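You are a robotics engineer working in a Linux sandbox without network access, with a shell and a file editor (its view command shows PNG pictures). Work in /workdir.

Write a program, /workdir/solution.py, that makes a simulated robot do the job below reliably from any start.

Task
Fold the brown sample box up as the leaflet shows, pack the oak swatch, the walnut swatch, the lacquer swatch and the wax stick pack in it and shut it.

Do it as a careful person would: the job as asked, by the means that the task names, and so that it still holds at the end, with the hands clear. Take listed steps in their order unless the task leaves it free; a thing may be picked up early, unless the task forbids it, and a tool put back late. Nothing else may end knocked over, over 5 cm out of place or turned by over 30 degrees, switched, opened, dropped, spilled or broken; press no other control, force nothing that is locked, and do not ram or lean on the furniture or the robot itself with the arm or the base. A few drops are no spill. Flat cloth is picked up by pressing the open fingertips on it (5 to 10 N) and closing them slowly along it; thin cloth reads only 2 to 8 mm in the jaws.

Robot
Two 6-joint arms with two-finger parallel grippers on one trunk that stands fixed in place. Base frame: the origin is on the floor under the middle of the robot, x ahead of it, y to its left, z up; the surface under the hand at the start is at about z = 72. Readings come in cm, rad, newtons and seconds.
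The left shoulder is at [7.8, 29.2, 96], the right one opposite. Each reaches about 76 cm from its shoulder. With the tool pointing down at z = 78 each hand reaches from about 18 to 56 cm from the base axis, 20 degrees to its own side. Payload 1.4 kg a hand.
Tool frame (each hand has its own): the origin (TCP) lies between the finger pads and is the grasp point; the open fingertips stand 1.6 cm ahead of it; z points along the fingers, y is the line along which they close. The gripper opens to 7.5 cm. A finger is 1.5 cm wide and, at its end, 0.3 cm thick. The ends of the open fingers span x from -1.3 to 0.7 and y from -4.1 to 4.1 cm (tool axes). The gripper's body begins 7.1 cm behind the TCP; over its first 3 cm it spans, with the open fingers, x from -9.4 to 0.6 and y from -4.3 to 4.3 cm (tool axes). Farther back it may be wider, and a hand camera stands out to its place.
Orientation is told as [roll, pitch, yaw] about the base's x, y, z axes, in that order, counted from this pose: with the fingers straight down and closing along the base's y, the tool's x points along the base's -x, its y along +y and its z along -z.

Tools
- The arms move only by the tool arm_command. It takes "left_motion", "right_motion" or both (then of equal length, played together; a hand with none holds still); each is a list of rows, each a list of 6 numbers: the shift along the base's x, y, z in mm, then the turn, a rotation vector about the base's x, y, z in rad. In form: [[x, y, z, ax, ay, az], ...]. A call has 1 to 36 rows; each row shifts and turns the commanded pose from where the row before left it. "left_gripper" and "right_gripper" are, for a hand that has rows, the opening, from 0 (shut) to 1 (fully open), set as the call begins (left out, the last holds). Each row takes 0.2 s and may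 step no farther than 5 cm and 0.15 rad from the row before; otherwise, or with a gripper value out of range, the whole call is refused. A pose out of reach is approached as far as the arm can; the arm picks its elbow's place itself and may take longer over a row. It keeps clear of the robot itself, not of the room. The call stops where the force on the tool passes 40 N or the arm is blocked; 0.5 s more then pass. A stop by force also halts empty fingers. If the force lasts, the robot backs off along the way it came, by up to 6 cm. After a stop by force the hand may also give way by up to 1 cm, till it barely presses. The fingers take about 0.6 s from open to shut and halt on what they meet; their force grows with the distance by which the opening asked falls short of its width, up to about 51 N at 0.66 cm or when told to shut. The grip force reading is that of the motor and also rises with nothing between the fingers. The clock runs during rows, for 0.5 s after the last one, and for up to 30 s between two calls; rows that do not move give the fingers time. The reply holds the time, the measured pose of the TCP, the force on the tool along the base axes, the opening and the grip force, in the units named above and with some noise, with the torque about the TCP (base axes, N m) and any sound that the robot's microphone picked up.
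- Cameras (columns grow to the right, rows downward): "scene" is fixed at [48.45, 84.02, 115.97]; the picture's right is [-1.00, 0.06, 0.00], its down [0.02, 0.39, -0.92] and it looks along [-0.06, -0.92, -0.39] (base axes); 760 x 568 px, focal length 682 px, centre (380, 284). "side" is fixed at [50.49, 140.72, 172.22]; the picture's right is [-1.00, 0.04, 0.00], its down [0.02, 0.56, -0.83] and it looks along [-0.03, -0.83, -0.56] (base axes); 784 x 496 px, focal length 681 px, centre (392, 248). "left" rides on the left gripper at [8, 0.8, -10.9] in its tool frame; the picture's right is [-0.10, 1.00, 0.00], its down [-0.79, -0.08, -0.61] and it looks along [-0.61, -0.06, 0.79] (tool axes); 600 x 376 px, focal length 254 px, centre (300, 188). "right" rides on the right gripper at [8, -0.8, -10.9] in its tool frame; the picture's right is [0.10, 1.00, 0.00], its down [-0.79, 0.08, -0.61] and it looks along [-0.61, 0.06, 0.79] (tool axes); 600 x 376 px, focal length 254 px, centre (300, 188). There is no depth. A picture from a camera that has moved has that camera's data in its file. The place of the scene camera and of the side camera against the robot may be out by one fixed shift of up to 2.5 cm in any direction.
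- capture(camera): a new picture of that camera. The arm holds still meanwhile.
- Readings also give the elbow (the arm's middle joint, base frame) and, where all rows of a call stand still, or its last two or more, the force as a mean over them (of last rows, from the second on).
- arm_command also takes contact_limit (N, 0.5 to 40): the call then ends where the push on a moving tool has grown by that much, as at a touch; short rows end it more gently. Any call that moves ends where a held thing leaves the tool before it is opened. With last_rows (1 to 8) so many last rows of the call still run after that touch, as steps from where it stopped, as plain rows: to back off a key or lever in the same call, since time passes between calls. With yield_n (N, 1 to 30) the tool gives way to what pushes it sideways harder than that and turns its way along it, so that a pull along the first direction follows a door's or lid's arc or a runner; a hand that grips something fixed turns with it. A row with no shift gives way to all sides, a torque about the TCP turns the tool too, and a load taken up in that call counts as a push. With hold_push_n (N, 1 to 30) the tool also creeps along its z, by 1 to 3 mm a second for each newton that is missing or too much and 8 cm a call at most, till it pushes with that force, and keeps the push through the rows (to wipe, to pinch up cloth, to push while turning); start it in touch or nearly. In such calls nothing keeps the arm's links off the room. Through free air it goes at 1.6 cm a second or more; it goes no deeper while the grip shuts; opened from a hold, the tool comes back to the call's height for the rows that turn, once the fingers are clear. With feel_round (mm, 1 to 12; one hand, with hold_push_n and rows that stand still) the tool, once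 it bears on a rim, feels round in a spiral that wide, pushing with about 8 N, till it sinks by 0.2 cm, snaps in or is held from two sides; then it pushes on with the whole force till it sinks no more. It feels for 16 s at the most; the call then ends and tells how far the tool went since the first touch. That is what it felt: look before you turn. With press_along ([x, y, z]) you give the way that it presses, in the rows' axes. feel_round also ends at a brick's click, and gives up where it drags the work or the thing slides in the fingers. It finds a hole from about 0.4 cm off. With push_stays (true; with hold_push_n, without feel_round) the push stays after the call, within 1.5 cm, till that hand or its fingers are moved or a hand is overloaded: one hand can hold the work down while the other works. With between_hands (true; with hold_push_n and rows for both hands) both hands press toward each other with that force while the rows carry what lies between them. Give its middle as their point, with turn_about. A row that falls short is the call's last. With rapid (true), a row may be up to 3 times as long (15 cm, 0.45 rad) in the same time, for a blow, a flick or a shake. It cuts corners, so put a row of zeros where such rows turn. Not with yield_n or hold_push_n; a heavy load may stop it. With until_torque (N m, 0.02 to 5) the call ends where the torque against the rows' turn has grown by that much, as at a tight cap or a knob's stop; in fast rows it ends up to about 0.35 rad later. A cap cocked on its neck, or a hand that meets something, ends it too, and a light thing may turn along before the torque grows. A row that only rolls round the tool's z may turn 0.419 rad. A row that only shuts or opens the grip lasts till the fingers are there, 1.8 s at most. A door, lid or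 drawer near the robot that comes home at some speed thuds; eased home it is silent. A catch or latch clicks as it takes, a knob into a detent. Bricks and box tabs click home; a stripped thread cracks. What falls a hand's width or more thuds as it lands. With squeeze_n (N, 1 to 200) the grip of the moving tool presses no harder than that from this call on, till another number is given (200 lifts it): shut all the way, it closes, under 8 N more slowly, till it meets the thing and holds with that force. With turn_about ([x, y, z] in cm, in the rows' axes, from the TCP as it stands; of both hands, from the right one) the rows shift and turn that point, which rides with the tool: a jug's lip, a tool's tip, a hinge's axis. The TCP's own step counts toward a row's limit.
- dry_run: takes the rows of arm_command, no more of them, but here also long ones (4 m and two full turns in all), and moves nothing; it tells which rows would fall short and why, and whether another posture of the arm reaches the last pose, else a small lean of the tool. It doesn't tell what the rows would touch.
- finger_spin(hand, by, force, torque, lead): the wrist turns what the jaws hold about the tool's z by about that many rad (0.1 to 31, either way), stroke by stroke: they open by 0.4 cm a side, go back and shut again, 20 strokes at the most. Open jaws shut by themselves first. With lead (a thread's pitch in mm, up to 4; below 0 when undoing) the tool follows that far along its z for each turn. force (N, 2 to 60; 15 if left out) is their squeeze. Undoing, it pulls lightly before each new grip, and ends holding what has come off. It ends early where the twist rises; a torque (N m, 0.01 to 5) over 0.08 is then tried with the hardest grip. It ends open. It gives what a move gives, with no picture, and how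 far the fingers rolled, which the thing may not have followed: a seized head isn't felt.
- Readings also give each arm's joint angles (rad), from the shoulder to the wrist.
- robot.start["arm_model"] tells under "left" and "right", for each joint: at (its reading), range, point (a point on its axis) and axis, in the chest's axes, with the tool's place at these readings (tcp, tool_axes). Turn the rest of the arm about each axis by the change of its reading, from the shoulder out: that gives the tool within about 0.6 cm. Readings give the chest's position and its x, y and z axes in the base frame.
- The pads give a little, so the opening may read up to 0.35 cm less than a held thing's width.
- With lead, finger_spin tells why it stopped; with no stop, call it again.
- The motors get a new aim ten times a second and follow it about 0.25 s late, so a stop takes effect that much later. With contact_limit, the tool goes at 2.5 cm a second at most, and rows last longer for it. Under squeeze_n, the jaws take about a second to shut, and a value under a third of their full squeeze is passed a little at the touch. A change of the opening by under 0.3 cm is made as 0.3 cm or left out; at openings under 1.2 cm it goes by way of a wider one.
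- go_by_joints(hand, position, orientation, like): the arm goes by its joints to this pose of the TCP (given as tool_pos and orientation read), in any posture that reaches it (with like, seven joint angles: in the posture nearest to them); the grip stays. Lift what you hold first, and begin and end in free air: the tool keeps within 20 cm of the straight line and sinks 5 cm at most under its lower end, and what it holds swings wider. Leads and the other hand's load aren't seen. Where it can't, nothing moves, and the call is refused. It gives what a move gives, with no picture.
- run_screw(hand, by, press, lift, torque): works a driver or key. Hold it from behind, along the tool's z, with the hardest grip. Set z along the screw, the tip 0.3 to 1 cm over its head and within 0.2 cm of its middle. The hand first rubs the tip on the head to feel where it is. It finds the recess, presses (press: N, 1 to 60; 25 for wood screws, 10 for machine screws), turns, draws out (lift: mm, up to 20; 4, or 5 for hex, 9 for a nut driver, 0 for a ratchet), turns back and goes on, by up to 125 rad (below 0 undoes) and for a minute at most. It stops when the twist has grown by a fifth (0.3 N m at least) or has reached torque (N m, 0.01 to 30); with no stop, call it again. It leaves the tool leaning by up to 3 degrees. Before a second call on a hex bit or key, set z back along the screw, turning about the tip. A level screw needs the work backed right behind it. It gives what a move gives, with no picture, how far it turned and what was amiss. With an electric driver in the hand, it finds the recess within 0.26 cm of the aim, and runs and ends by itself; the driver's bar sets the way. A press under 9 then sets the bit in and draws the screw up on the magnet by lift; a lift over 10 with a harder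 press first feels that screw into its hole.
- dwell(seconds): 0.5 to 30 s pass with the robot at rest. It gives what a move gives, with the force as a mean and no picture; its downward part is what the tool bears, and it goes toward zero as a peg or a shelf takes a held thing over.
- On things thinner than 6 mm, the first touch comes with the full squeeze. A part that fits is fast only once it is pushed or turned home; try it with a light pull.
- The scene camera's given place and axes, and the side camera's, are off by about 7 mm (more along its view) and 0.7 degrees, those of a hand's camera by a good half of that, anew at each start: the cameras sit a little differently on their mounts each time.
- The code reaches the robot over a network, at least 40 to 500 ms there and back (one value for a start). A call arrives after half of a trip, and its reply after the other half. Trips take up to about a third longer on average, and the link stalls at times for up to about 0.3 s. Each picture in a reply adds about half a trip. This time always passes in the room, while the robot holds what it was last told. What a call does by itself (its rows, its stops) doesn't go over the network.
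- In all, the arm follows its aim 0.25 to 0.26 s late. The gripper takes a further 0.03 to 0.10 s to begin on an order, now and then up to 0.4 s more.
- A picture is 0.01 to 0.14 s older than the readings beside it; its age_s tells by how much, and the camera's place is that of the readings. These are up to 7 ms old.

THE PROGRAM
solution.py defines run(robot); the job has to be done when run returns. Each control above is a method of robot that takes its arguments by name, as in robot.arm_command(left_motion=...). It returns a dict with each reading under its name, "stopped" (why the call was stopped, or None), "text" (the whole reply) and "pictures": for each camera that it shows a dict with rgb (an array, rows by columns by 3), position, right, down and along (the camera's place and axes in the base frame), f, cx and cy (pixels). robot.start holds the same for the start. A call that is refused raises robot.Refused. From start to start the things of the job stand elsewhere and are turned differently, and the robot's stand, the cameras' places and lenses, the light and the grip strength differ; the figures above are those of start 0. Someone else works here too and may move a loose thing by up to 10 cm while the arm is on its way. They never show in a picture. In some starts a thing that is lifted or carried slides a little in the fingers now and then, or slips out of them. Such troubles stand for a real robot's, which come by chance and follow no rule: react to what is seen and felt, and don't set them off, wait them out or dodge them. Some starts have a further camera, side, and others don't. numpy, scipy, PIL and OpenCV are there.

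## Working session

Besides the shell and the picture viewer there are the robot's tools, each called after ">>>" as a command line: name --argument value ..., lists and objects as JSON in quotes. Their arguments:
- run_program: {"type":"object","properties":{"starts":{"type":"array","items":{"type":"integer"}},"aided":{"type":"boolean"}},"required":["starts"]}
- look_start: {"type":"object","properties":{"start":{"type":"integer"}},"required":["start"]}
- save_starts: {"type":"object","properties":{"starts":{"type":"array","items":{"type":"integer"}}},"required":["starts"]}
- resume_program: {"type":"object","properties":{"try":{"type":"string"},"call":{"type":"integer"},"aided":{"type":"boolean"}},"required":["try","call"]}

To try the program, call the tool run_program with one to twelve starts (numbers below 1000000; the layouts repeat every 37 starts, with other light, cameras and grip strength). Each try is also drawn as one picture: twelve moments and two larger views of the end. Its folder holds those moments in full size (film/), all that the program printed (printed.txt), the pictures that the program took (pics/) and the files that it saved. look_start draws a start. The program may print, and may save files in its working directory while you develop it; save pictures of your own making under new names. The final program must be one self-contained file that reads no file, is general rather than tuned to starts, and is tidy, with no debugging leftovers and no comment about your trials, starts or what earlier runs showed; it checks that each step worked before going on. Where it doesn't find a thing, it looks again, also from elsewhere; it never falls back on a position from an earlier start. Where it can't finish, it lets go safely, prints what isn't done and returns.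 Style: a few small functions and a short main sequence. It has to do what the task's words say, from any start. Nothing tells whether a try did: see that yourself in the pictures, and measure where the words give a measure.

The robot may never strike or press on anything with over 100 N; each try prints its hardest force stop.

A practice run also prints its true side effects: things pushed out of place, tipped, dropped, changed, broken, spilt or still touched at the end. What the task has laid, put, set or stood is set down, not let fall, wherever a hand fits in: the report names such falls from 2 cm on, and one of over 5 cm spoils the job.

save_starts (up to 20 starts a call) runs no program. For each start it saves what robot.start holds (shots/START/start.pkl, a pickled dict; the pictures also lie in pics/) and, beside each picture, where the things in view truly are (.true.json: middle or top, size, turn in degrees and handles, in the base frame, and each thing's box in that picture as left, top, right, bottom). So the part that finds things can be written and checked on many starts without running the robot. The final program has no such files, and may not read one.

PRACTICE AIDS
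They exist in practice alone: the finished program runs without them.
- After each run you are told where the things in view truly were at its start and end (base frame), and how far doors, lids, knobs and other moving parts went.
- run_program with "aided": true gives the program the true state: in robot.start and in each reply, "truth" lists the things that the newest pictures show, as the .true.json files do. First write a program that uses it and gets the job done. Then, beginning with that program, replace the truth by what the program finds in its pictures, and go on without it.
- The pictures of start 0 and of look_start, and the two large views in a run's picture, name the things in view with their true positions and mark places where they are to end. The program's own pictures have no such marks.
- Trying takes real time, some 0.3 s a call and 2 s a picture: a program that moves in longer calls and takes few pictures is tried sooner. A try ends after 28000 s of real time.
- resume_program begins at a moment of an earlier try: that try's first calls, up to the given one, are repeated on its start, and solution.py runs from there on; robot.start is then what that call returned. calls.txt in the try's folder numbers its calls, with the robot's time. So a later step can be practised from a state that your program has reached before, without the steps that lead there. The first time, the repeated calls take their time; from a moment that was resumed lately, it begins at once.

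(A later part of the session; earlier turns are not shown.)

View /tmp/m.png

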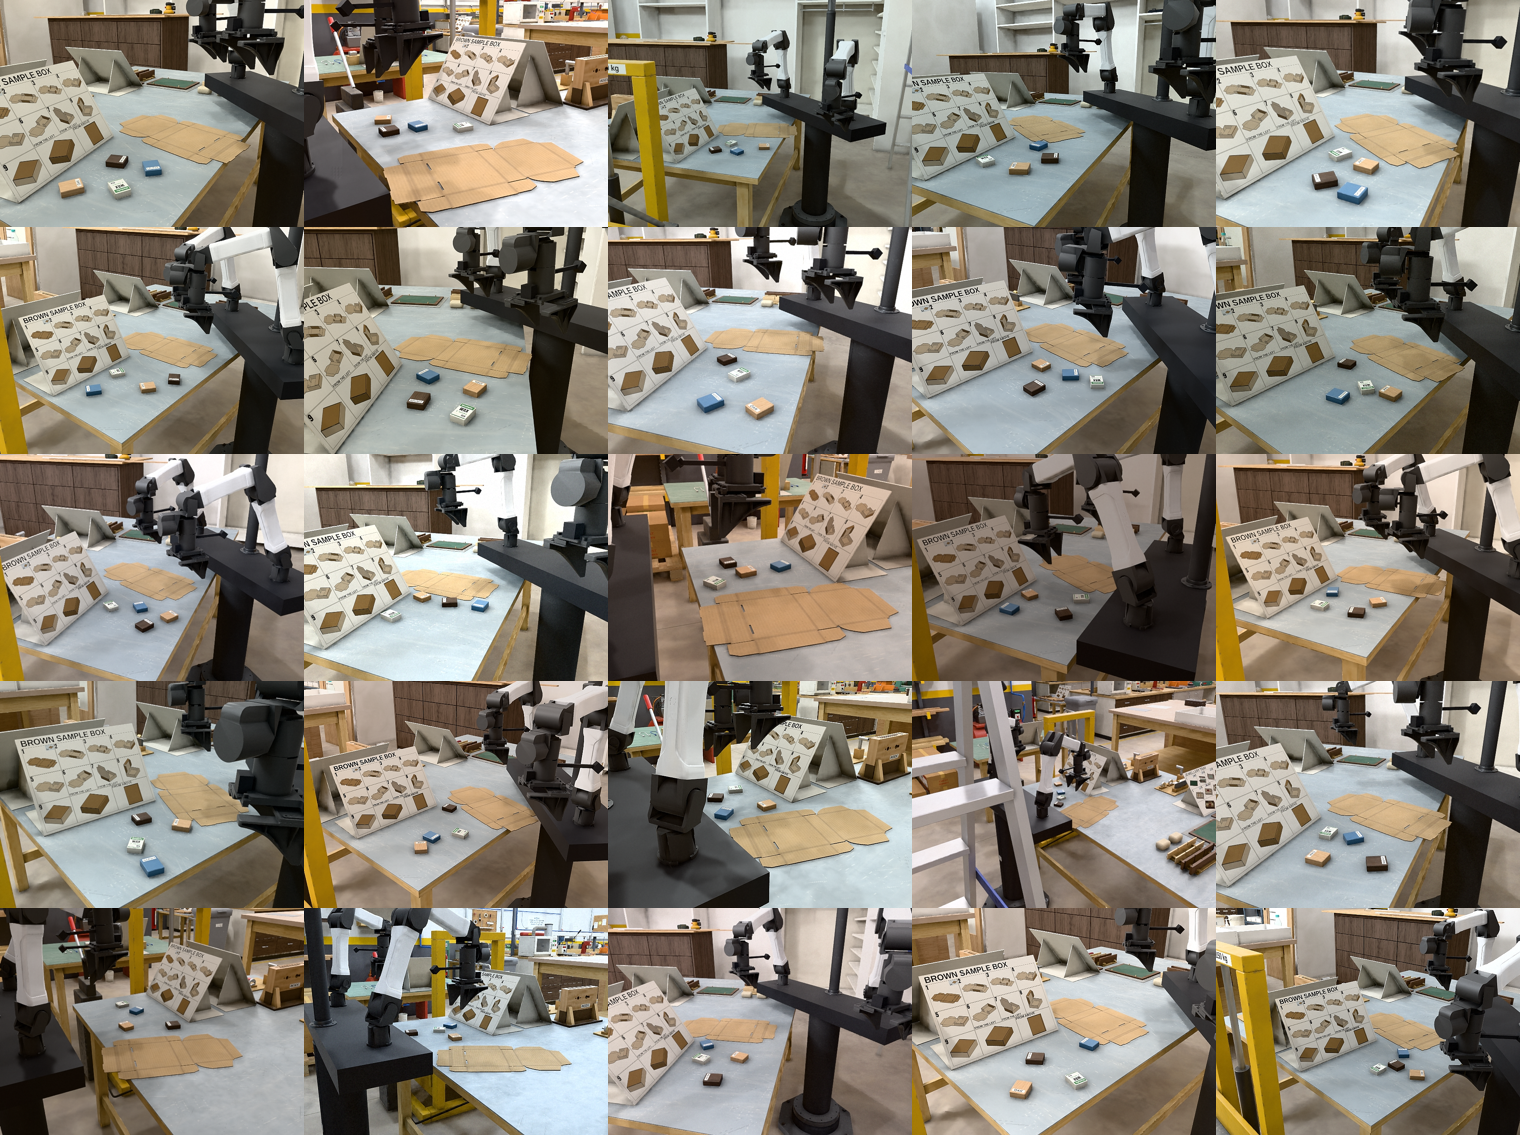

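View /tmp/l.png

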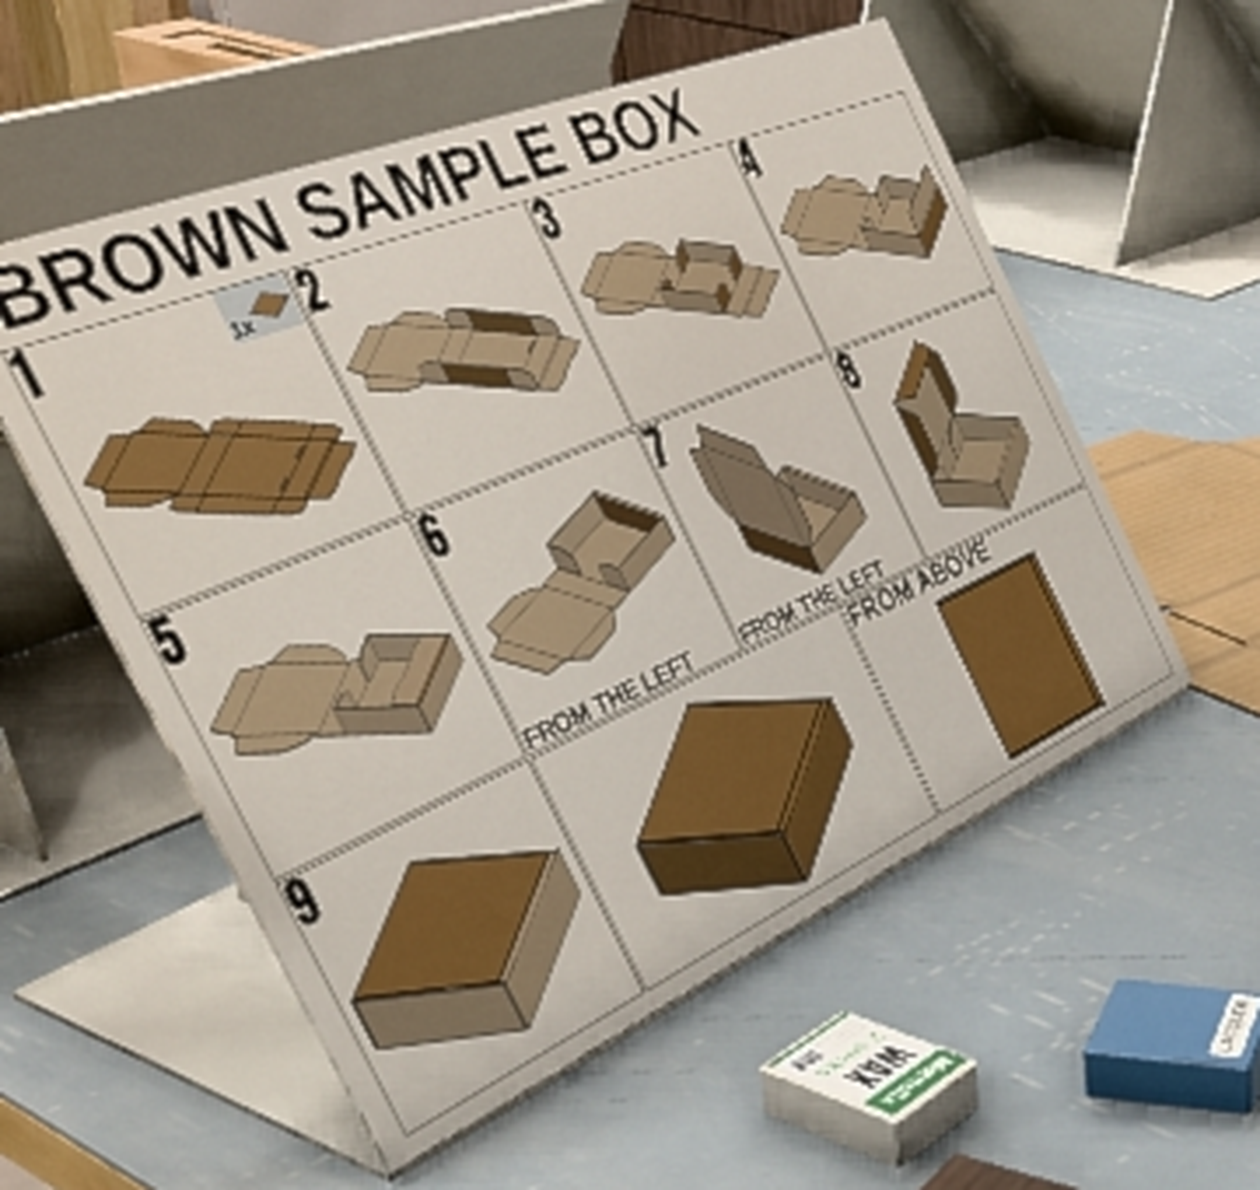

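```bash
mkdir -p /workdir/dev; cd /workdir; cat > dev/common.py <<'E'
import json,pickle,glob,numpy as np,cv2
from PIL import Image
def load(i):
    s=pickle.load(open(f'/workdir/shots/{i}/start.pkl','rb'))
    T={}
    for c in ['scene','side','left','right']:
        try:
            for t in json.load(open(f'/workdir/shots/{i}/pics/000_{c}.true.json'))['things']: T[t['name']]=t
        except FileNotFoundError: pass
    return s,T
def proj(c,P):
    d=np.asarray(P,float)-np.array(c['position'])
    z=d@np.array(c['along'])
    return np.stack([c['cx']+c['f']*(d@np.array(c['right']))/z,c['cy']+c['f']*(d@np.array(c['down']))/z],-1),z
def boxframe(T):
    b=T['brown sample box']; a=np.radians(b['yaw'])
    return np.array(b['centre'][:2]),a
def rect(c,o,a,xr,yr,res,z=72.3):
    xs=np.arange(xr[0],xr[1],1/res); ys=np.arange(yr[1],yr[0],-1/res)
    X,Y=np.meshgrid(xs,ys)
    P=np.stack([o[0]+X*np.cos(a)-Y*np.sin(a),o[1]+X*np.sin(a)+Y*np.cos(a),0*X+z],-1)
    uv,zz=proj(c,P)
    uv[zz<1]=-10
    return cv2.remap(np.asarray(c['rgb']),uv[...,0].astype('f4')-.5,uv[...,1].astype('f4')-.5,cv2.INTER_CUBIC)
E
python3 -c "
import sys; sys.path.insert(0,'dev')
from common import *
ims=[]
for i,cn in [(9,'scene'),(7,'scene'),(13,'scene'),(24,'scene')]:
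    s,T=load(i); o,a=boxframe(T)
    im=rect(s['pictures'][cn],o,a,(-16,16),(-20,36),15)
    for x in range(-15,16,5): cv2.line(im,((x+16)*15,0),((x+16)*15,8),(255,0,0))
    for y in range(-15,36,5): cv2.line(im,(0,(36-y)*15),(8,(36-y)*15),(255,0,0)); cv2.putText(im,str(y),(10,(36-y)*15+4),0,.4,(255,0,0))
    ims.append(im)
Image.fromarray(np.hstack(ims)).save('/tmp/m.png')
for i in [0,7,24]:
  s,T=load(i); o,a=boxframe(T)
  R=np.array([[np.cos(a),np.sin(a)],[-np.sin(a),np.cos(a)]])
  for n,t in T.items():
    if 'pivot' in t: print(n[17:], (R@(t['centre'][:2]-o)).round(1),'piv',(R@(t['pivot'][:2]-o)).round(1),[(R@(h[:2]-o)).round(1) for h in t.get('handles',[])])
  print(R@(T['brown sample box inside']['top'][:2]-o))
"
```

```text
front wall [ -0.1 -10. ] piv [-0.1 -7.7] []
wall top [ -0.1 -12.8] piv [ -0.1 -12.4] []
inner wall [ -0.1 -15.4] piv [ -0.1 -13.1] [array([ -0.1, -17. ])]
right front ear [ 10.9 -10.4] piv [11.1 -7.5] [array([ 10.5, -12.7])]
left front ear [-11.  -10.2] piv [-11.1  -7.3] [array([-10.1, -12.5])]
right side [11.  -0.2] piv [ 8.6 -0.1] []
left side [-11.   0.] piv [-8.7  0. ] []
back wall [ 0.1 10. ] piv [0.1 7.6] []
right back ear [11.1  9.9] piv [11.2  7.2] [array([10.7, 11.8])]
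left back ear [-10.9  10. ] piv [-11.    7.4] [array([-9.9, 12. ])]
[-0.03898101  0.13594293]
left front ear [-10.9 -10.2] piv [-11.   -7.3] [array([-10. , -12.5])]
wall top [  0.1 -12.7] piv [  0.1 -12.4] []
front wall [  0.1 -10. ] piv [ 0.1 -7.7] []
inner wall [  0.1 -15.3] piv [  0.1 -13. ] [array([  0. , -16.8])]
left side [-10.9   0. ] piv [-8.6  0. ] []
right front ear [ 11.1 -10.2] piv [11.2 -7.4] [array([ 10.7, -12.5])]
left back ear [-10.9  10. ] piv [-11.1   7.3] [array([-10.,  12.])]
right side [11.1  0. ] piv [8.7 0. ] []
back wall [ 0.1 10.1] piv [0.  7.7] []
right back ear [11.1 10. ] piv [11.2  7.3] [array([10.6, 12. ])]
[0.06840403 0.18793852]
wall top [ -0.  -12.7] piv [ -0.  -12.3] []
inner wall [ -0.  -15.3] piv [  0. -13.] [array([ -0. , -16.8])]
front wall [ -0. -10.] piv [ 0.  -7.6] []
left front ear [-11.  -10.2] piv [-11.   -7.3] [array([-10.1, -12.5])]
right front ear [ 11.  -10.3] piv [11.1 -7.3] [array([ 10.6, -12.6])]
left side [-11.   0.] piv [-8.6 -0. ] []
right side [11. -0.] piv [8.7 0. ] []
back wall [ 0.1 10. ] piv [0.1 7.6] []
left back ear [-10.9  10. ] piv [-11.    7.3] [array([-10.,  12.])]
right back ear [11.   9.9] piv [11.1  7.3] [array([10.6, 12. ])]
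[-0.01395129  0.19951281]
```

View /tmp/m.png

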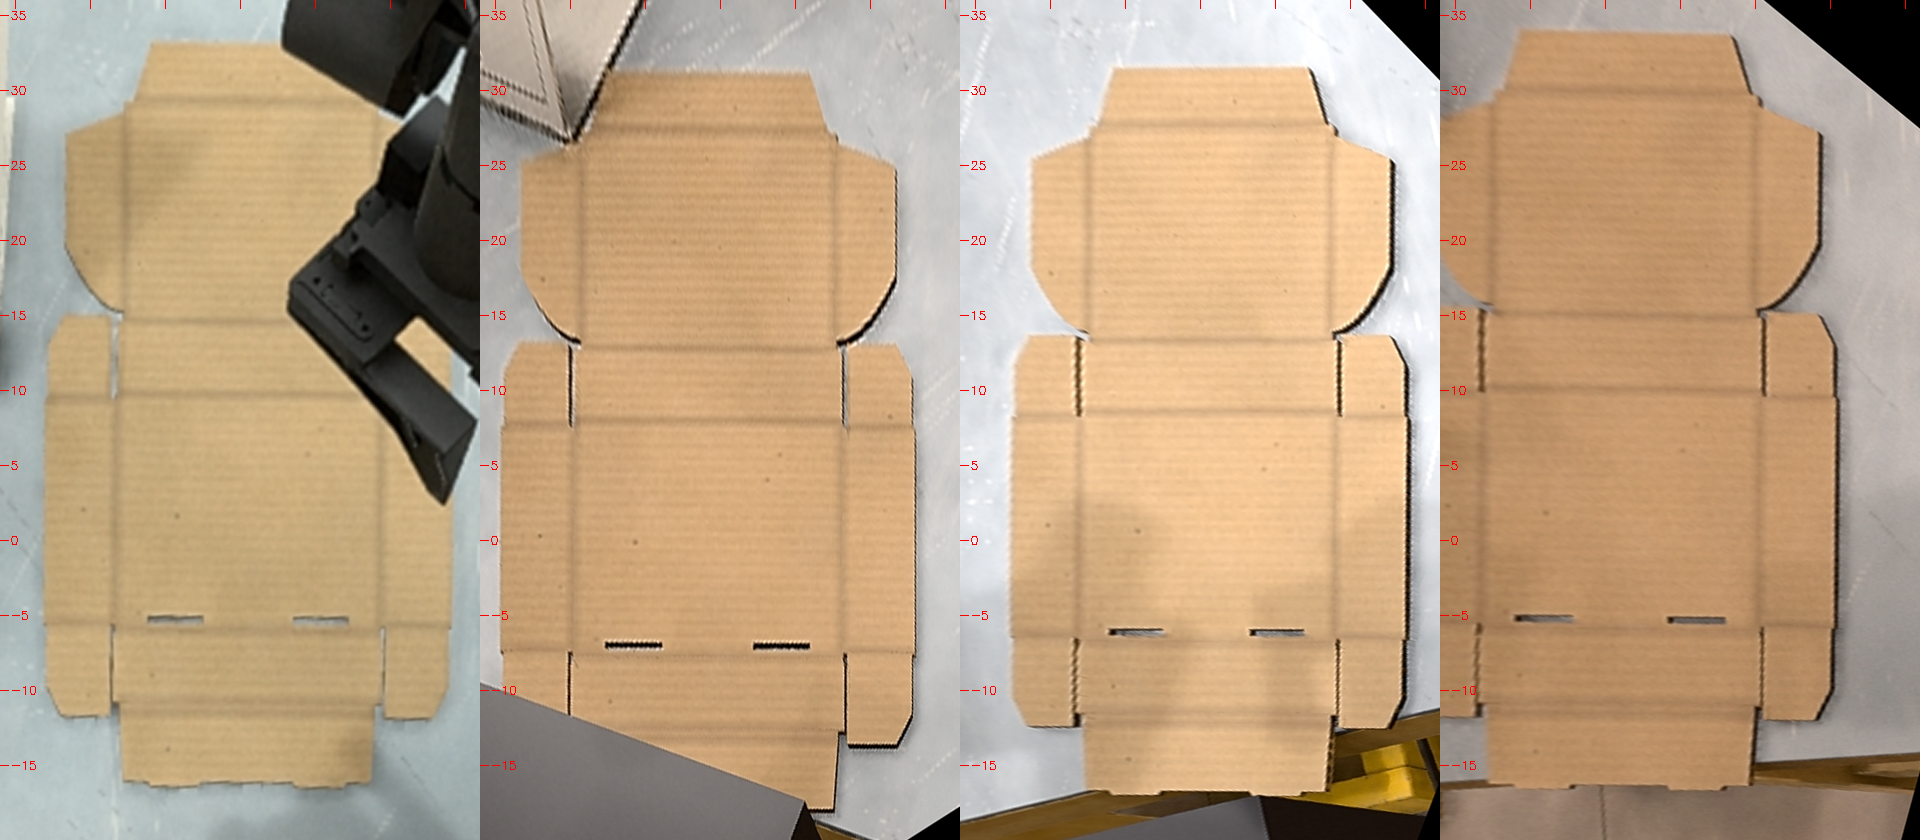

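```bash
cd /workdir; cat > solution.py <<'E'
import numpy as np, time
def run(robot):
    print([m for m in dir(robot) if not m.startswith('_')])
    print([t['name'] for t in robot.start['truth']] if isinstance(robot.start['truth'],list) else robot.start['truth'])
    t0=time.time()
    r=robot.arm_command(right_motion=[[10,-10,-20,0,0,0]]*5,right_gripper=0.0)
    print(time.time()-t0, r.keys(), list(r['pictures']) if 'pictures' in r else None); print(r['text']); print(len(r.get('truth',[])))
    t0=time.time()
    r=robot.capture(camera='right')
    print(time.time()-t0, r.keys(), list(r['pictures'])); print(r['text']); print(len(r.get('truth',[])))
    t0=time.time()
    r=robot.dry_run(right_motion=[[0,0,-100,0,0,0],[0,0,0,0,0,3]])
    print(time.time()-t0, r.keys()); print(r['text'])
    r=robot.dwell(seconds=0.5)
    print(r['text'],len(r.get('truth',[])))
    r=robot.arm_command(right_motion=[[0,0,-20,0,0,0]]*7)
    print(r['text'])
    r=robot.arm_command(right_motion=[[0,0,-5,0,0,0]]*20,contact_limit=5)
    print(r['text'])
    r=robot.capture(camera='right')
    r=robot.capture(camera='scene')
E
```

```text
(no output)
```

>>> run_program --starts '[0]' --aided true

```text
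start 0: the program ran to its end; ended at 10 s after 8 calls; force stops 0; side effects: none; picture: runs/003_start0/film.png
truly, at the start (base frame, cm): brown sample box middle [30.3, -16.4, 72.1], turned -151.0 degrees; oak swatch middle [46.5, 10.3, 72.9], turned -82.0 degrees; brown sample box inside top [30.4, -16.5, 72.3], turned -151.0 degrees; walnut swatch middle [52.3, 24.5, 72.9], turned 78.0 degrees; lacquer swatch middle [55.9, 7.0, 72.9], turned -88.0 degrees; wax stick pack middle [33.9, 9.0, 72.9], turned 120.0 degrees; brown sample box front wall middle [25.5, -7.6, 72.1], turned to -0.0 degrees (shut 90.0, open 0.0); brown sample box wall top middle [24.2, -5.2, 72.1], turned to -0.0 degrees (shut 90.0, open 0.0); brown sample box inner wall middle [22.9, -2.9, 72.1], turned to 0.0 degrees (shut 90.0, open 0.0); brown sample box right front ear middle [15.7, -12.6, 72.1], turned to -0.0 degrees (shut 90.0, open 0.0); brown sample box left front ear middle [35.0, -2.1, 72.1], turned to -0.0 degrees (shut 90.0, open 0.0); brown sample box right side middle [20.6, -21.6, 72.1], turned to 0.0 degrees (shut 90.0, open 0.0); brown sample box left side middle [39.9, -11.1, 72.1], turned to 0.0 degrees (shut 90.0, open 0.0); brown sample box back wall middle [35.1, -25.2, 72.1], turned to -0.0 degrees (shut 90.0, open 0.0); brown sample box right back ear middle [25.4, -30.4, 72.1], turned to 0.0 degrees (shut 90.0, open 0.0); brown sample box left back ear middle [44.7, -19.9, 72.1], turned to 0.0 degrees (shut 90.0, open 0.0)
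truly, at the end (base frame, cm): brown sample box middle [30.3, -16.4, 72.2], turned -151.0 degrees; oak swatch middle [46.5, 10.3, 72.9], turned -82.0 degrees; brown sample box inside top [30.4, -16.5, 72.3], turned -151.0 degrees; walnut swatch middle [52.3, 24.5, 72.9], turned 78.0 degrees; lacquer swatch middle [55.9, 7.0, 72.9], turned -88.0 degrees; wax stick pack middle [33.9, 9.0, 72.9], turned 120.0 degrees; brown sample box front wall middle [25.5, -7.6, 72.1], turned to 0.0 degrees (shut 90.0, open 0.0); brown sample box left side middle [39.9, -11.1, 72.2], turned to 0.0 degrees (shut 90.0, open 0.0); brown sample box wall top middle [24.2, -5.2, 72.1], turned to -0.0 degrees (shut 90.0, open 0.0); brown sample box left front ear middle [35.0, -2.1, 72.2], turned to 0.0 degrees (shut 90.0, open 0.0); brown sample box back wall middle [35.1, -25.2, 72.2], turned to -0.0 degrees (shut 90.0, open 0.0); brown sample box inner wall middle [22.9, -2.9, 72.1], turned to -0.0 degrees (shut 90.0, open 0.0); brown sample box right side middle [20.6, -21.6, 72.2], turned to -0.0 degrees (shut 90.0, open 0.0); brown sample box right front ear middle [15.7, -12.6, 72.1], turned to -0.0 degrees (shut 90.0, open 0.0); brown sample box left back ear middle [44.7, -19.9, 72.2], turned to 0.0 degrees (shut 90.0, open 0.0); brown sample box right back ear middle [25.4, -30.4, 72.2], turned to 0.0 degrees (shut 90.0, open 0.0)
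truly, parts that move: brown sample box front wall turns from 90 (shut) to 0 (open) degrees: -0 at the start, -0 to -0 on the way, 0 at the end; brown sample box wall top turns from 90 (shut) to 0 (open) degrees: -0 at the start, -0 to -0 on the way, -0 at the end; brown sample box inner wall turns from 90 (shut) to 0 (open) degrees: 0 at the start, 0 to 0 on the way, -0 at the end; brown sample box right front ear turns from 90 (shut) to 0 (open) degrees: -0 at the start, -0 to -0 on the way, -0 at the end; brown sample box left front ear turns from 90 (shut) to 0 (open) degrees: -0 at the start, -0 to -0 on the way, 0 at the end; brown sample box right side turns from 90 (shut) to 0 (open) degrees: 0 at the start, 0 to 0 on the way, -0 at the end; brown sample box left side turns from 90 (shut) to 0 (open) degrees: 0 at the start, 0 to 0 on the way, 0 at the end; brown sample box back wall turns from 90 (shut) to 0 (open) degrees: -0 at the start, -0 to -0 on the way, -0 at the end
ool_pos: [28.33, 17.78, 100.8]
left_orientation: [-0.008, -0.002, 0.0]
left_contact_force: [0.8, 0.1, 1.0]
left_mean force: [0.08, -0.17, -0.04]
left_wrist_torque: [-0.01, -0.03, 0.01]
left_gripper_width: 7.5
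left_grasp_force: 0.0
left_joint angles: [0.424, 0.082, 0.0, 1.628, 1.426, 1.564, 0.426]
left_elbow: [9.8, 28.3, 122.3]
right_tool_pos: [30.76, -13.35, 91.15]
right_orientation: [0.002, 0.002, 0.002]
right_contact_force: [-0.2, -0.6, 0.9]
right_mean force: [0.02, 0.05, 0.19]
right_wrist_torque: [0.01, 0.01, -0.02]
right_gripper_width: 0.0
right_grasp_force: 35.1
right_joint angles: [0.518, 0.274, 0.0, 1.785, 1.08, 1.569, 0.517]
right_elbow: [14.0, -25.5, 121.4]
chest position: [0.01, -0.0, 95.99]
chest axes: [[1.0, 0.0, 0.0], [0.0, 1.0, 0.0], [0.0, 0.0, 1.0]] 16
t: 6.2
left_tool_pos: [28.32, 17.77, 100.8]
left_orientation: [-0.008, -0.002, 0.0]
left_contact_force: [-0.9, -0.4, -0.1]
left_wrist_torque: [0.02, 0.01, -0.02]
left_gripper_width: 7.5
left_grasp_force: 0.0
left_joint angles: [0.424, 0.082, 0.0, 1.628, 1.426, 1.564, 0.426]
left_elbow: [9.8, 28.3, 122.3]
right_tool_pos: [31.0, -13.45, 77.03]
right_orientation: [0.002, 0.0, 0.002]
right_contact_force: [-1.5, -0.2, 1.2]
right_wrist_torque: [-0.04, 0.05, -0.06]
right_gripper_width: 0.0
right_grasp_force: 35.3
right_joint angles: [0.513, 0.541, 0.0, 2.039, 0.562, 1.569, 0.51]
right_elbow: [19.62, -22.3, 118.6]
right joints allow a turn about the tool's z of: [1.571, -2.618]
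chest position: [0.01, -0.0, 95.99]
chest axes: [[1.0, 0.0, 0.0], [0.0, 1.0, 0.0], [0.0, 0.0, 1.0]]
t: 8.7
left_tool_pos: [28.33, 17.78, 100.81]
left_orientation: [-0.008, -0.002, 0.0]
left_contact_force: [0.3, 0.4, 0.3]
left_wrist_torque: [-0.01, 0.01, 0.0]
left_gripper_width: 7.5
left_grasp_force: 0.0
left_joint angles: [0.424, 0.082, 0.0, 1.628, 1.426, 1.564, 0.426]
left_elbow: [9.8, 28.3, 122.3]
right_tool_pos: [30.8, -13.41, 73.95]
right_orientation: [-0.002, 0.008, 0.005]
right_contact_force: [-1.2, -1.0, 0.3]
right_wrist_torque: [0.02, -0.01, 0.04]
right_gripper_width: 0.0
right_grasp_force: 35.0
right_joint angles: [0.517, 0.634, 0.0, 2.053, 0.464, 1.569, 0.511]
right_elbow: [21.31, -21.31, 117.29]
right joints allow a turn about the tool's z of: [1.571, -2.618]
chest position: [0.01, -0.0, 95.99]
chest axes: [[1.0, 0.0, 0.0], [0.0, 1.0, 0.0], [0.0, 0.0, 1.0]]
stopped in row 9 (right hand): the force on the tool changed by as much as was asked; the commanded pose now lies on the row's line, as far along as the tool got
```

```bash
cd /workdir; ls -R runs/003_start0 | tr '\n' ' '; head -c 2600 runs/003_start0/printed.txt | grep -v '^left\|^chest'; grep -n -A8 'dict_keys' runs/003_start0/printed.txt | tail -12 | cut -c1-400; cat runs/003_start0/calls.txt
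```

```text
runs/003_start0: calls.txt film film.png pics printed.txt solution.py  runs/003_start0/film: 00_0s.png 01_0s.png 02_6s.png 03_6s.png 04_6s.png 05_6s.png 06_10s.png 07_10s.png 08_10s.png 09_10s.png 10_10s.png 11_10s.png  runs/003_start0/pics: 000_left.json 000_left.png 000_right.json 000_right.png 000_scene.json 000_scene.png 000_side.json 000_side.png 002_right.json 002_right.png 008_right.json 008_right.png 009_scene.json 009_scene.png ['Refused', 'start']
['brown sample box', 'oak swatch', 'brown sample box inside', 'walnut swatch', 'lacquer swatch', 'wax stick pack', 'brown sample box front wall', 'brown sample box wall top', 'brown sample box inner wall', 'brown sample box right front ear', 'brown sample box left front ear', 'brown sample box right side', 'brown sample box left side', 'brown sample box back wall', 'brown sample box right back ear', 'brown sample box left back ear']
0.8963291645050049 dict_keys(['stopped', 'text', 't', 'left_tool_pos', 'left_orientation', 'left_contact_force', 'left_wrist_torque', 'left_gripper_width', 'left_grasp_force', 'left_joint angles', 'left_elbow', 'right_tool_pos', 'right_orientation', 'right_contact_force', 'right_wrist_torque', 'right_gripper_width', 'right_grasp_force', 'right_joint angles', 'right_elbow', "right joints allow a turn about the tool's z of", 'chest position', 'chest axes', 'truth', 'pictures']) []
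t: 1.7
right_tool_pos: [30.77, -13.35, 91.14]
right_orientation: [0.002, 0.002, 0.002]
right_contact_force: [0.1, 0.3, 0.1]
right_wrist_torque: [0.01, 0.06, -0.01]
right_gripper_width: 0.0
right_grasp_force: 35.8
right_joint angles: [0.518, 0.274, 0.0, 1.785, 1.08, 1.569, 0.517]
right_elbow: [14.0, -25.5, 121.4]
right joints allow a turn about the tool's z of: [1.571, -2.618]
16
0.595604419708252 dict_keys(['stopped', 'text', 'taken', 'truth', 'pictures']) ['right']
taken
16
0.29201412200927734 dict_keys(['stopped', 'text', 'right hand would fall short', 'truth', 'pictures'])
right hand would fall short: row 2 (row 2: joint 6 at its end (1 is at the shoulder); short by 0.1 cm and 0.227 rad; no clear posture reaches the last pose from here; it does with the tool turned by [-0.419, -0.314, 0.0] rad about the base axes)
t: 3.8
right_tool_pos: [30.76, -13.35, 91.15]
right_orientation: [0.002, 0.002, 0.002]
right_con
25:0.595604419708252 dict_keys(['stopped', 'text', 'taken', 'truth', 'pictures']) ['right']
26-taken
27-16
28:0.29201412200927734 dict_keys(['stopped', 'text', 'right hand would fall short', 'truth', 'pictures'])
29-right hand would fall short: row 2 (row 2: joint 6 at its end (1 is at the shoulder); short by 0.1 cm and 0.227 rad; no clear posture reaches the last pose from here; it does with the tool turned by [-0.419, -0.314, 0.0] rad about the base axes)
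30-t: 3.8
31-left_tool_pos: [28.33, 17.78, 100.8]
32-left_orientation: [-0.008, -0.002, 0.0]
33-left_contact_force: [0.8, 0.1, 1.0]
34-left_mean force: [0.08, -0.17, -0.04]
35-left_wrist_torque: [-0.01, -0.03, 0.01]
36-left_gripper_width: 7.5
1 1.7 s arm_command
2 2.0 s capture
3 2.5 s dry_run
4 3.8 s dwell
5 6.2 s arm_command
6 8.7 s arm_command
7 9.1 s capture
8 9.6 s capture
```

View /workdir/runs/003_start0/film.png

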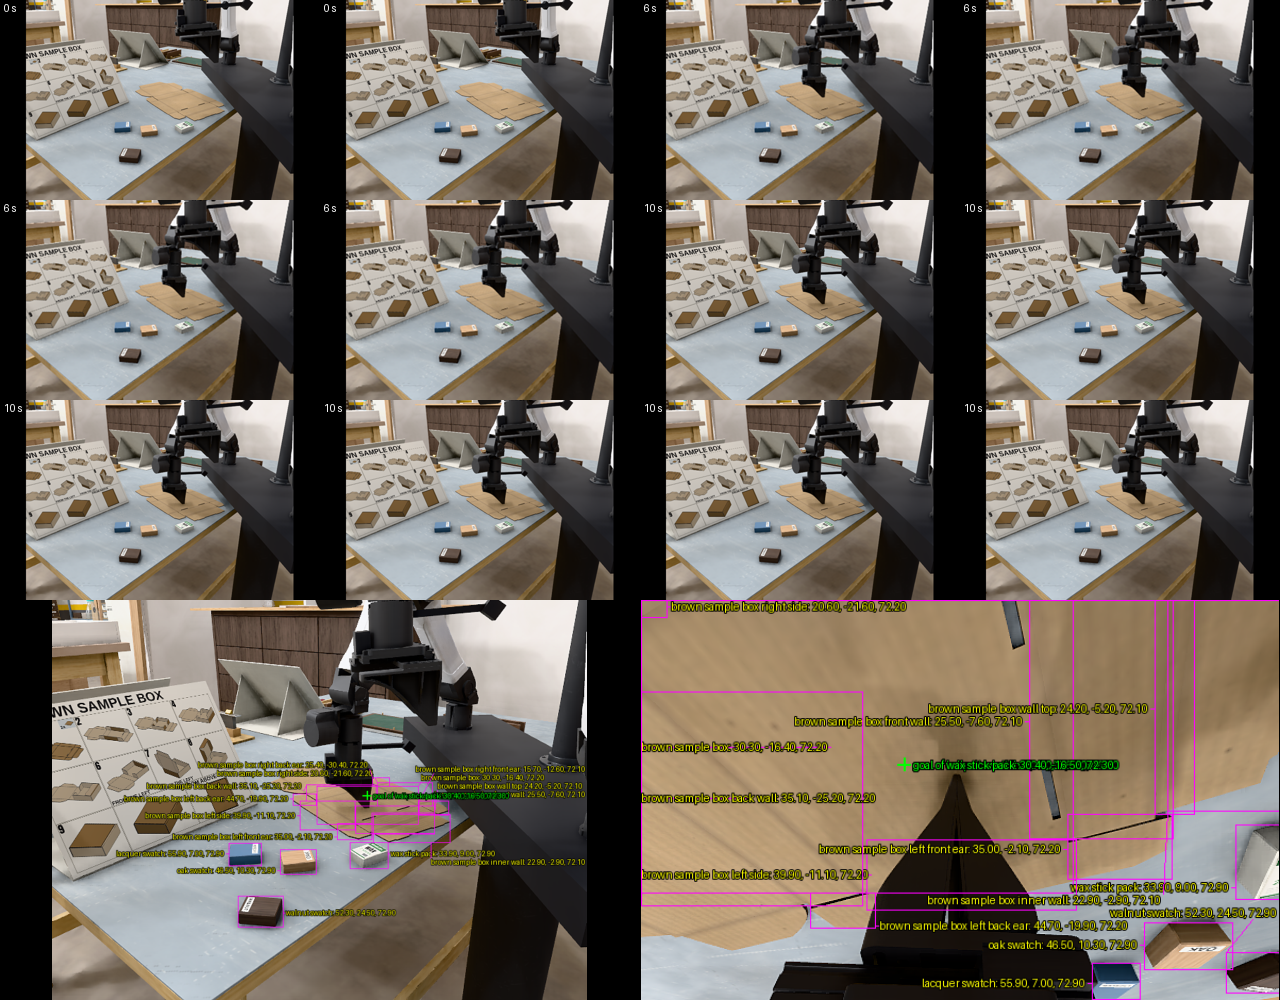

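```bash
cd /workdir; cat > dev/top.py <<'E'
import sys; sys.path.insert(0,'/workdir/dev')
from common import *
ims=[]
for i in map(int,sys.argv[1:]):
    s,T=load(i)
    # x up, y left
    res=4
    im=rect(s['pictures']['side'],(0,0),-np.pi/2,(-50,70),(0,110),res,72.0).copy()
    def px(x,y): return (int((-y+50)*res),int((110-x)*res))
    for sy in (30,-30):
        cv2.circle(im,px(6,sy),4,(255,0,0),-1); cv2.circle(im,px(6,sy),55*res,(255,0,0),1)
    for x in range(0,110,10):
        for y in range(-70,50,10): cv2.circle(im,px(x,y),1,(0,0,255) if y else (0,160,0),-1)
    cv2.putText(im,str(i),(5,20),0,.7,(255,255,0),2)
    ims.append(im)
rows=[np.hstack(ims[k:k+4]) for k in range(0,len(ims),4)]
Image.fromarray(np.vstack(rows)).save('/tmp/m.png')
E
python3 dev/top.py 0 2 4 5 7 8 12 19 23 28 30 33
```

```text
(no output)
```

View /tmp/m.png

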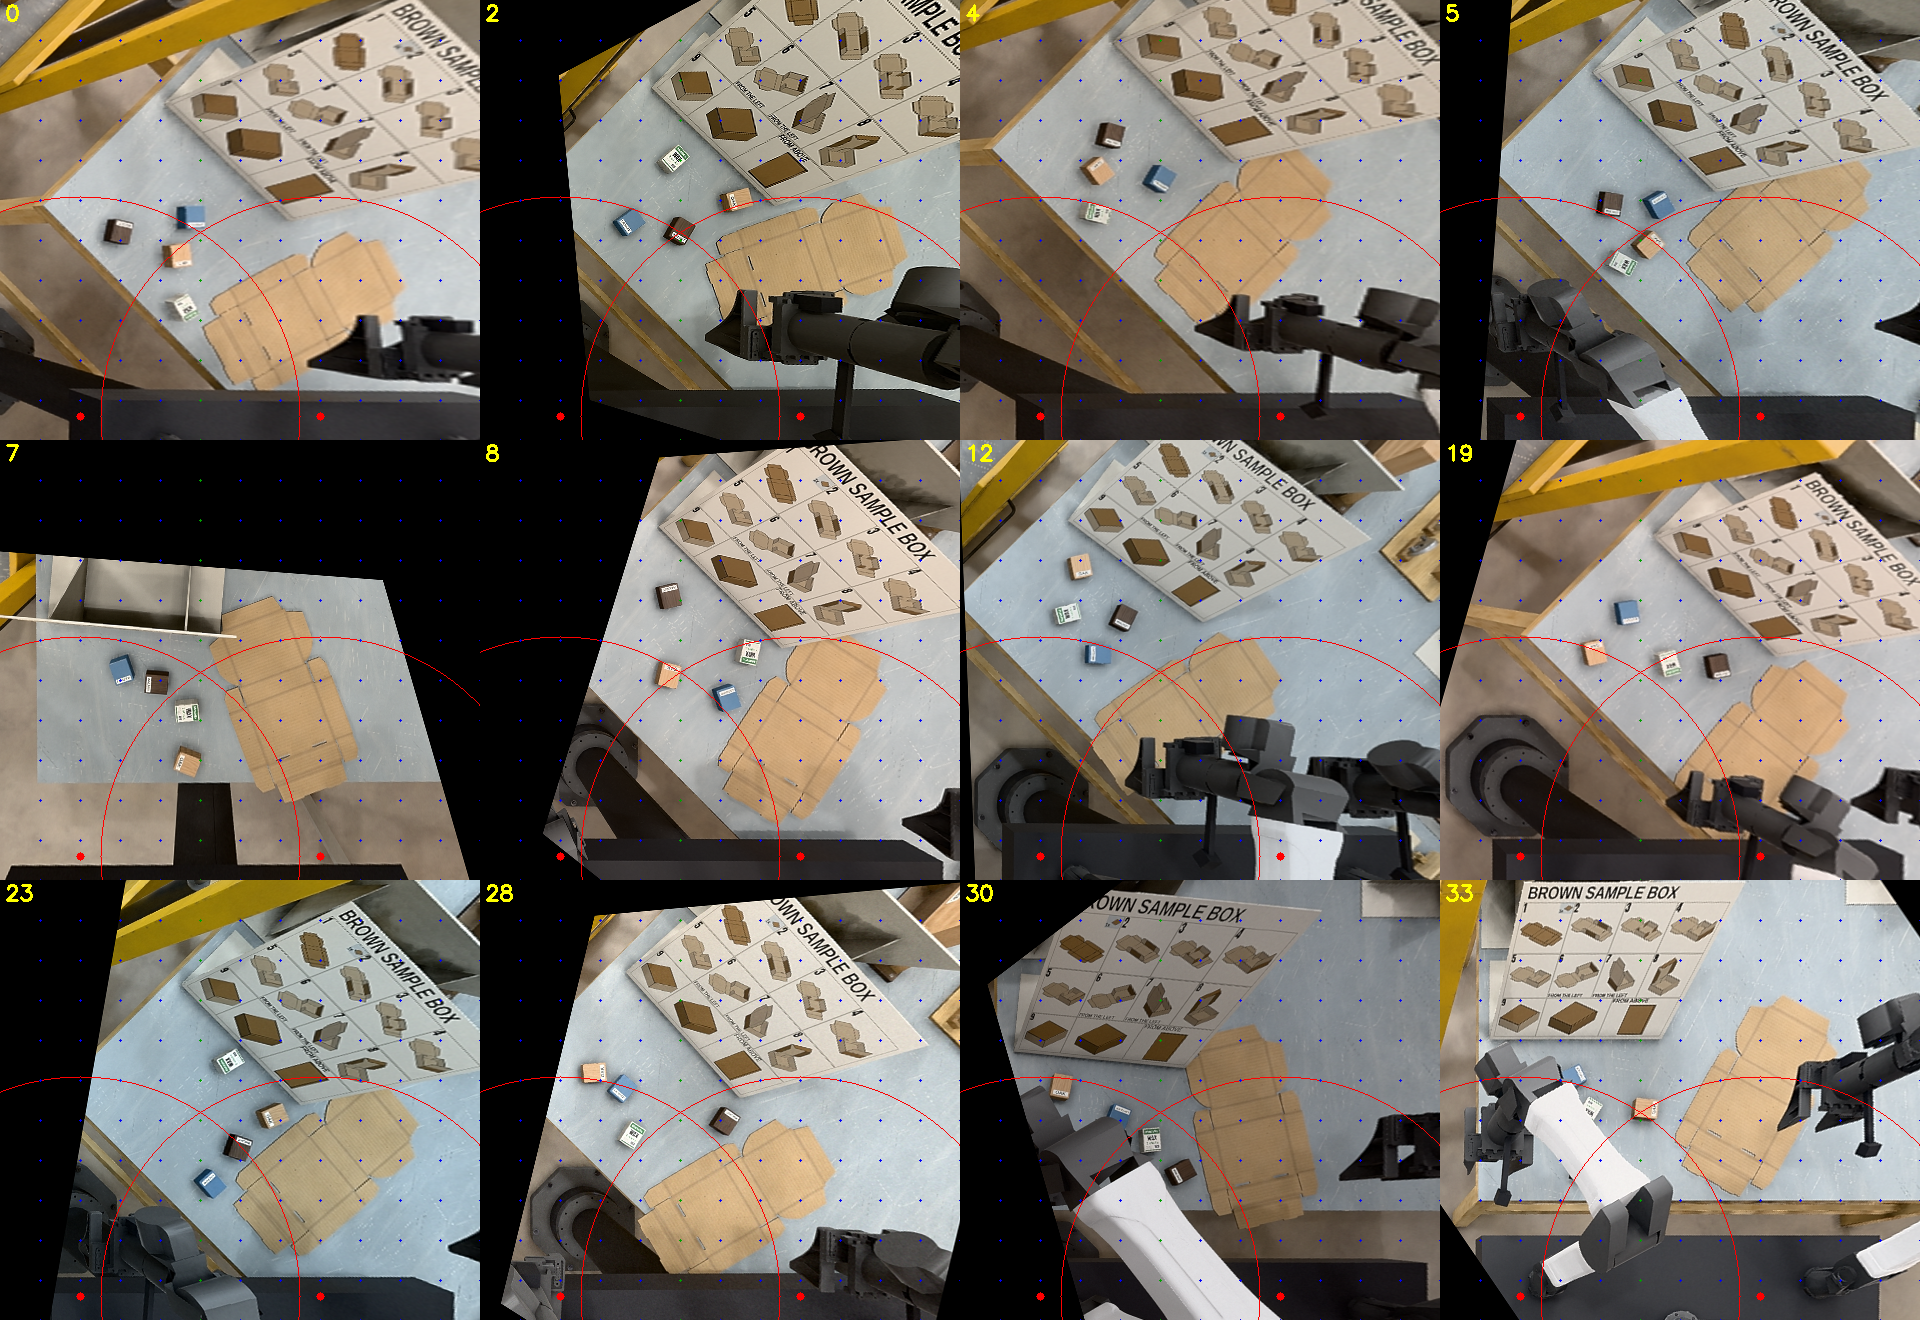

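```bash
cd /workdir
cat > dev/kin.py <<'E'
import numpy as np
from scipy.spatial.transform import Rotation as Rot
DOWN=np.diag([-1.,1.,-1.])
def rotv(v): return Rot.from_rotvec(v).as_matrix()
def logr(R): return Rot.from_matrix(R).as_rotvec()
class Kin:
    def __init__(s,start,side):
        m=start['arm_model'][side]; k=[0,1,3,4,5,6]
        c=np.array(start['chest position'])
        s.at=np.array(m['at'])[k]; s.rng=np.array(m['range'])[k]
        s.pt=np.array(m['point'])[k]+c; s.ax=np.array(m['axis'])[k]; s.ax/=np.linalg.norm(s.ax,axis=1)[:,None]
        s.tcp=np.array(m['tcp'])+c; s.R=np.array(m['tool_axes']).T
    def fk(s,q,jac=False):
        R=np.eye(3); t=np.zeros(3); P=[];A=[]
        for i in range(6):
            P.append(R@s.pt[i]+t); A.append(R@s.ax[i])
            Ri=rotv(s.ax[i]*(q[i]-s.at[i]))
            t=R@(s.pt[i]-Ri@s.pt[i])+t; R=R@Ri
        p=R@s.tcp+t
        if jac:
            P=np.array(P);A=np.array(A)
            return p,R@s.R,np.vstack([np.cross(A,p-P).T,A.T]),P
        return p,R@s.R
    def ik(s,p,R,q=None,n=40):
        q=s.at.copy() if q is None else q.copy()
        for _ in range(n):
            pp,RR,J,_=s.fk(q,True)
            e=np.r_[p-pp,20*logr(R@RR.T)]; J[3:]*=20
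            if np.linalg.norm(e)<.01: break
            d=np.linalg.solve(J.T@J+2*np.eye(6),J.T@e)
            q=np.clip(q+d/max(1,np.abs(d).max()/.4),s.rng[:,0],s.rng[:,1])
        return q,np.linalg.norm(e)
E
cat > dev/lib0.py <<'E'
import numpy as np, pickle, json
from scipy.spatial.transform import Rotation as Rot
DOWN=np.diag([-1.,1.,-1.])
LOG=open('log.txt','w')
def log(*a):
    print(*[np.round(x,2).tolist() if isinstance(x,(np.ndarray,float)) else x for x in a],file=LOG,flush=True)
def rotv(v): return Rot.from_rotvec(v).as_matrix()
def logr(R): return Rot.from_matrix(R).as_rotvec()
def rz(d): return rotv([0,0,np.radians(d)])
def ry(d): return rotv([0,np.radians(d),0])
def rx(d): return rotv([np.radians(d),0,0])
def V(*a): return np.array(a,float)
class Rig:
    def __init__(s,robot):
        s.robot=robot; s.cmd={}; s.truth={}; s.shots=[]
        s.take(robot.start)
        for h in ('left','right'): s.cmd[h]=s.read(h)
    def take(s,r):
        if 'left_tool_pos' in r: s.r=r
        for t in r.get('truth',[]): s.truth[t['name'].replace('brown sample ','')]=t
        return r
    def read(s,h):
        return np.array(s.r[h+'_tool_pos']),Rot.from_euler('xyz',s.r[h+'_orientation']).as_matrix()@DOWN
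    def force(s,h): return np.array(s.r[h+'_contact_force'])
    def rows(s,h,path,step,turn):
        p,R=s.cmd[h]; out=[]
        for q,Q in path:
            Q=R if Q is None else Q
            w=logr(Q@R.T); n=int(max(1,np.ceil(np.linalg.norm(q-p)/step),np.ceil(np.linalg.norm(w)/turn)))
            out+=[np.r_[(q-p)*10/n,w/n]]*n; p,R=q,Q
        return out
    def move(s,step=2.5,turn=.12,settle=0,**kw):
        rows={h:s.rows(h,kw.pop(h),step,turn) for h in ('left','right') if h in kw}
        n=max(map(len,rows.values()))+settle
        for h in rows: rows[h]+=[np.zeros(6)]*(n-len(rows[h]))
        for i in range(0,n,36):
            r=s.take(s.robot.arm_command(**{h+'_motion':[x.tolist() for x in v[i:i+36]] for h,v in rows.items()},**kw))
            for h,v in rows.items():
                p,R=s.cmd[h]; P=[]
                for x in v[i:i+36]: p=p+x[:3]/10; R=rotv(x[3:])@R
                s.cmd[h]=(p,R)
                if r['stopped']: s.cmd[h]=s.read(h)
            if r['stopped']: log('STOP',r['stopped']); break
        return r
    def snap(s,*cams):
        for c in cams:
            r=s.take(s.robot.capture(camera=c))
            s.shots.append((c,r['pictures'][c],{k:v for k,v in s.r.items() if k not in('pictures','text')},dict(s.truth)))
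        return r['pictures'][c]
    def dump(s): pickle.dump(s.shots,open('shots.pkl','wb'))
    def box(s):
        b=s.truth['box']; return V(*b['centre'][:2],72.0),rz(b['yaw'])
    def state(s,tag=''):
        b=s.truth['box']
        log(tag,b['centre'],b['yaw'],b.get('tilt'),{''.join(w[0] for w in k.split()[1:]):t['now'] for k,t in s.truth.items() if abs(t.get('now',0))>.5})
    def where(s,h,tag=''):
        o,B=s.box(); p,R=s.read(h)
        log(tag,h,'tip',B.T@(p+1.6*R[:,2]-o),'cmd-read',B.T@(s.cmd[h][0]-p),'F',B.T@s.force(h),'w',s.r[h+'_gripper_width'],'q',np.array(s.r[h+'_joint angles']))
E
cat > dev/e1.py <<'E'
def run(robot):
    g=Rig(robot)
    # right hand as the model, left camera looks at it
    Rl=rz(-90)@ry(-52)@DOWN
    g.move(left=[(V(33,14,92),Rl)],right=[(V(33,-8,84),DOWN)])
    for yaw in (0,90):
        for w in (1.0,0.0):
            g.move(right=[(V(33,-8,84),rz(yaw)@DOWN)],right_gripper=w,settle=4)
            g.snap('scene','left')
    g.dump()
E
cat dev/lib0.py dev/e1.py > solution.py
cat > dev/mont.py <<'E'
import sys,glob
from PIL import Image
# mont.py cols scale files[:crop]...
cols=int(sys.argv[1]); sc=float(sys.argv[2]); ims=[]
for a in sys.argv[3:]:
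    f,_,c=a.partition(':')
    for ff in sorted(glob.glob(f)):
        im=Image.open(ff).convert('RGB')
        if c: im=im.crop(tuple(map(int,c.split(','))))
        ims.append(im.resize((int(im.width*sc),int(im.height*sc)),Image.LANCZOS))
w=max(i.width for i in ims);h=max(i.height for i in ims)
W=Image.new('RGB',(w*cols,h*((len(ims)+cols-1)//cols)))
for k,i in enumerate(ims): W.paste(i,(w*(k%cols),h*(k//cols)))
W.save('/tmp/m.png'); print(W.size,len(ims))
E
```

```text
(no output)
```

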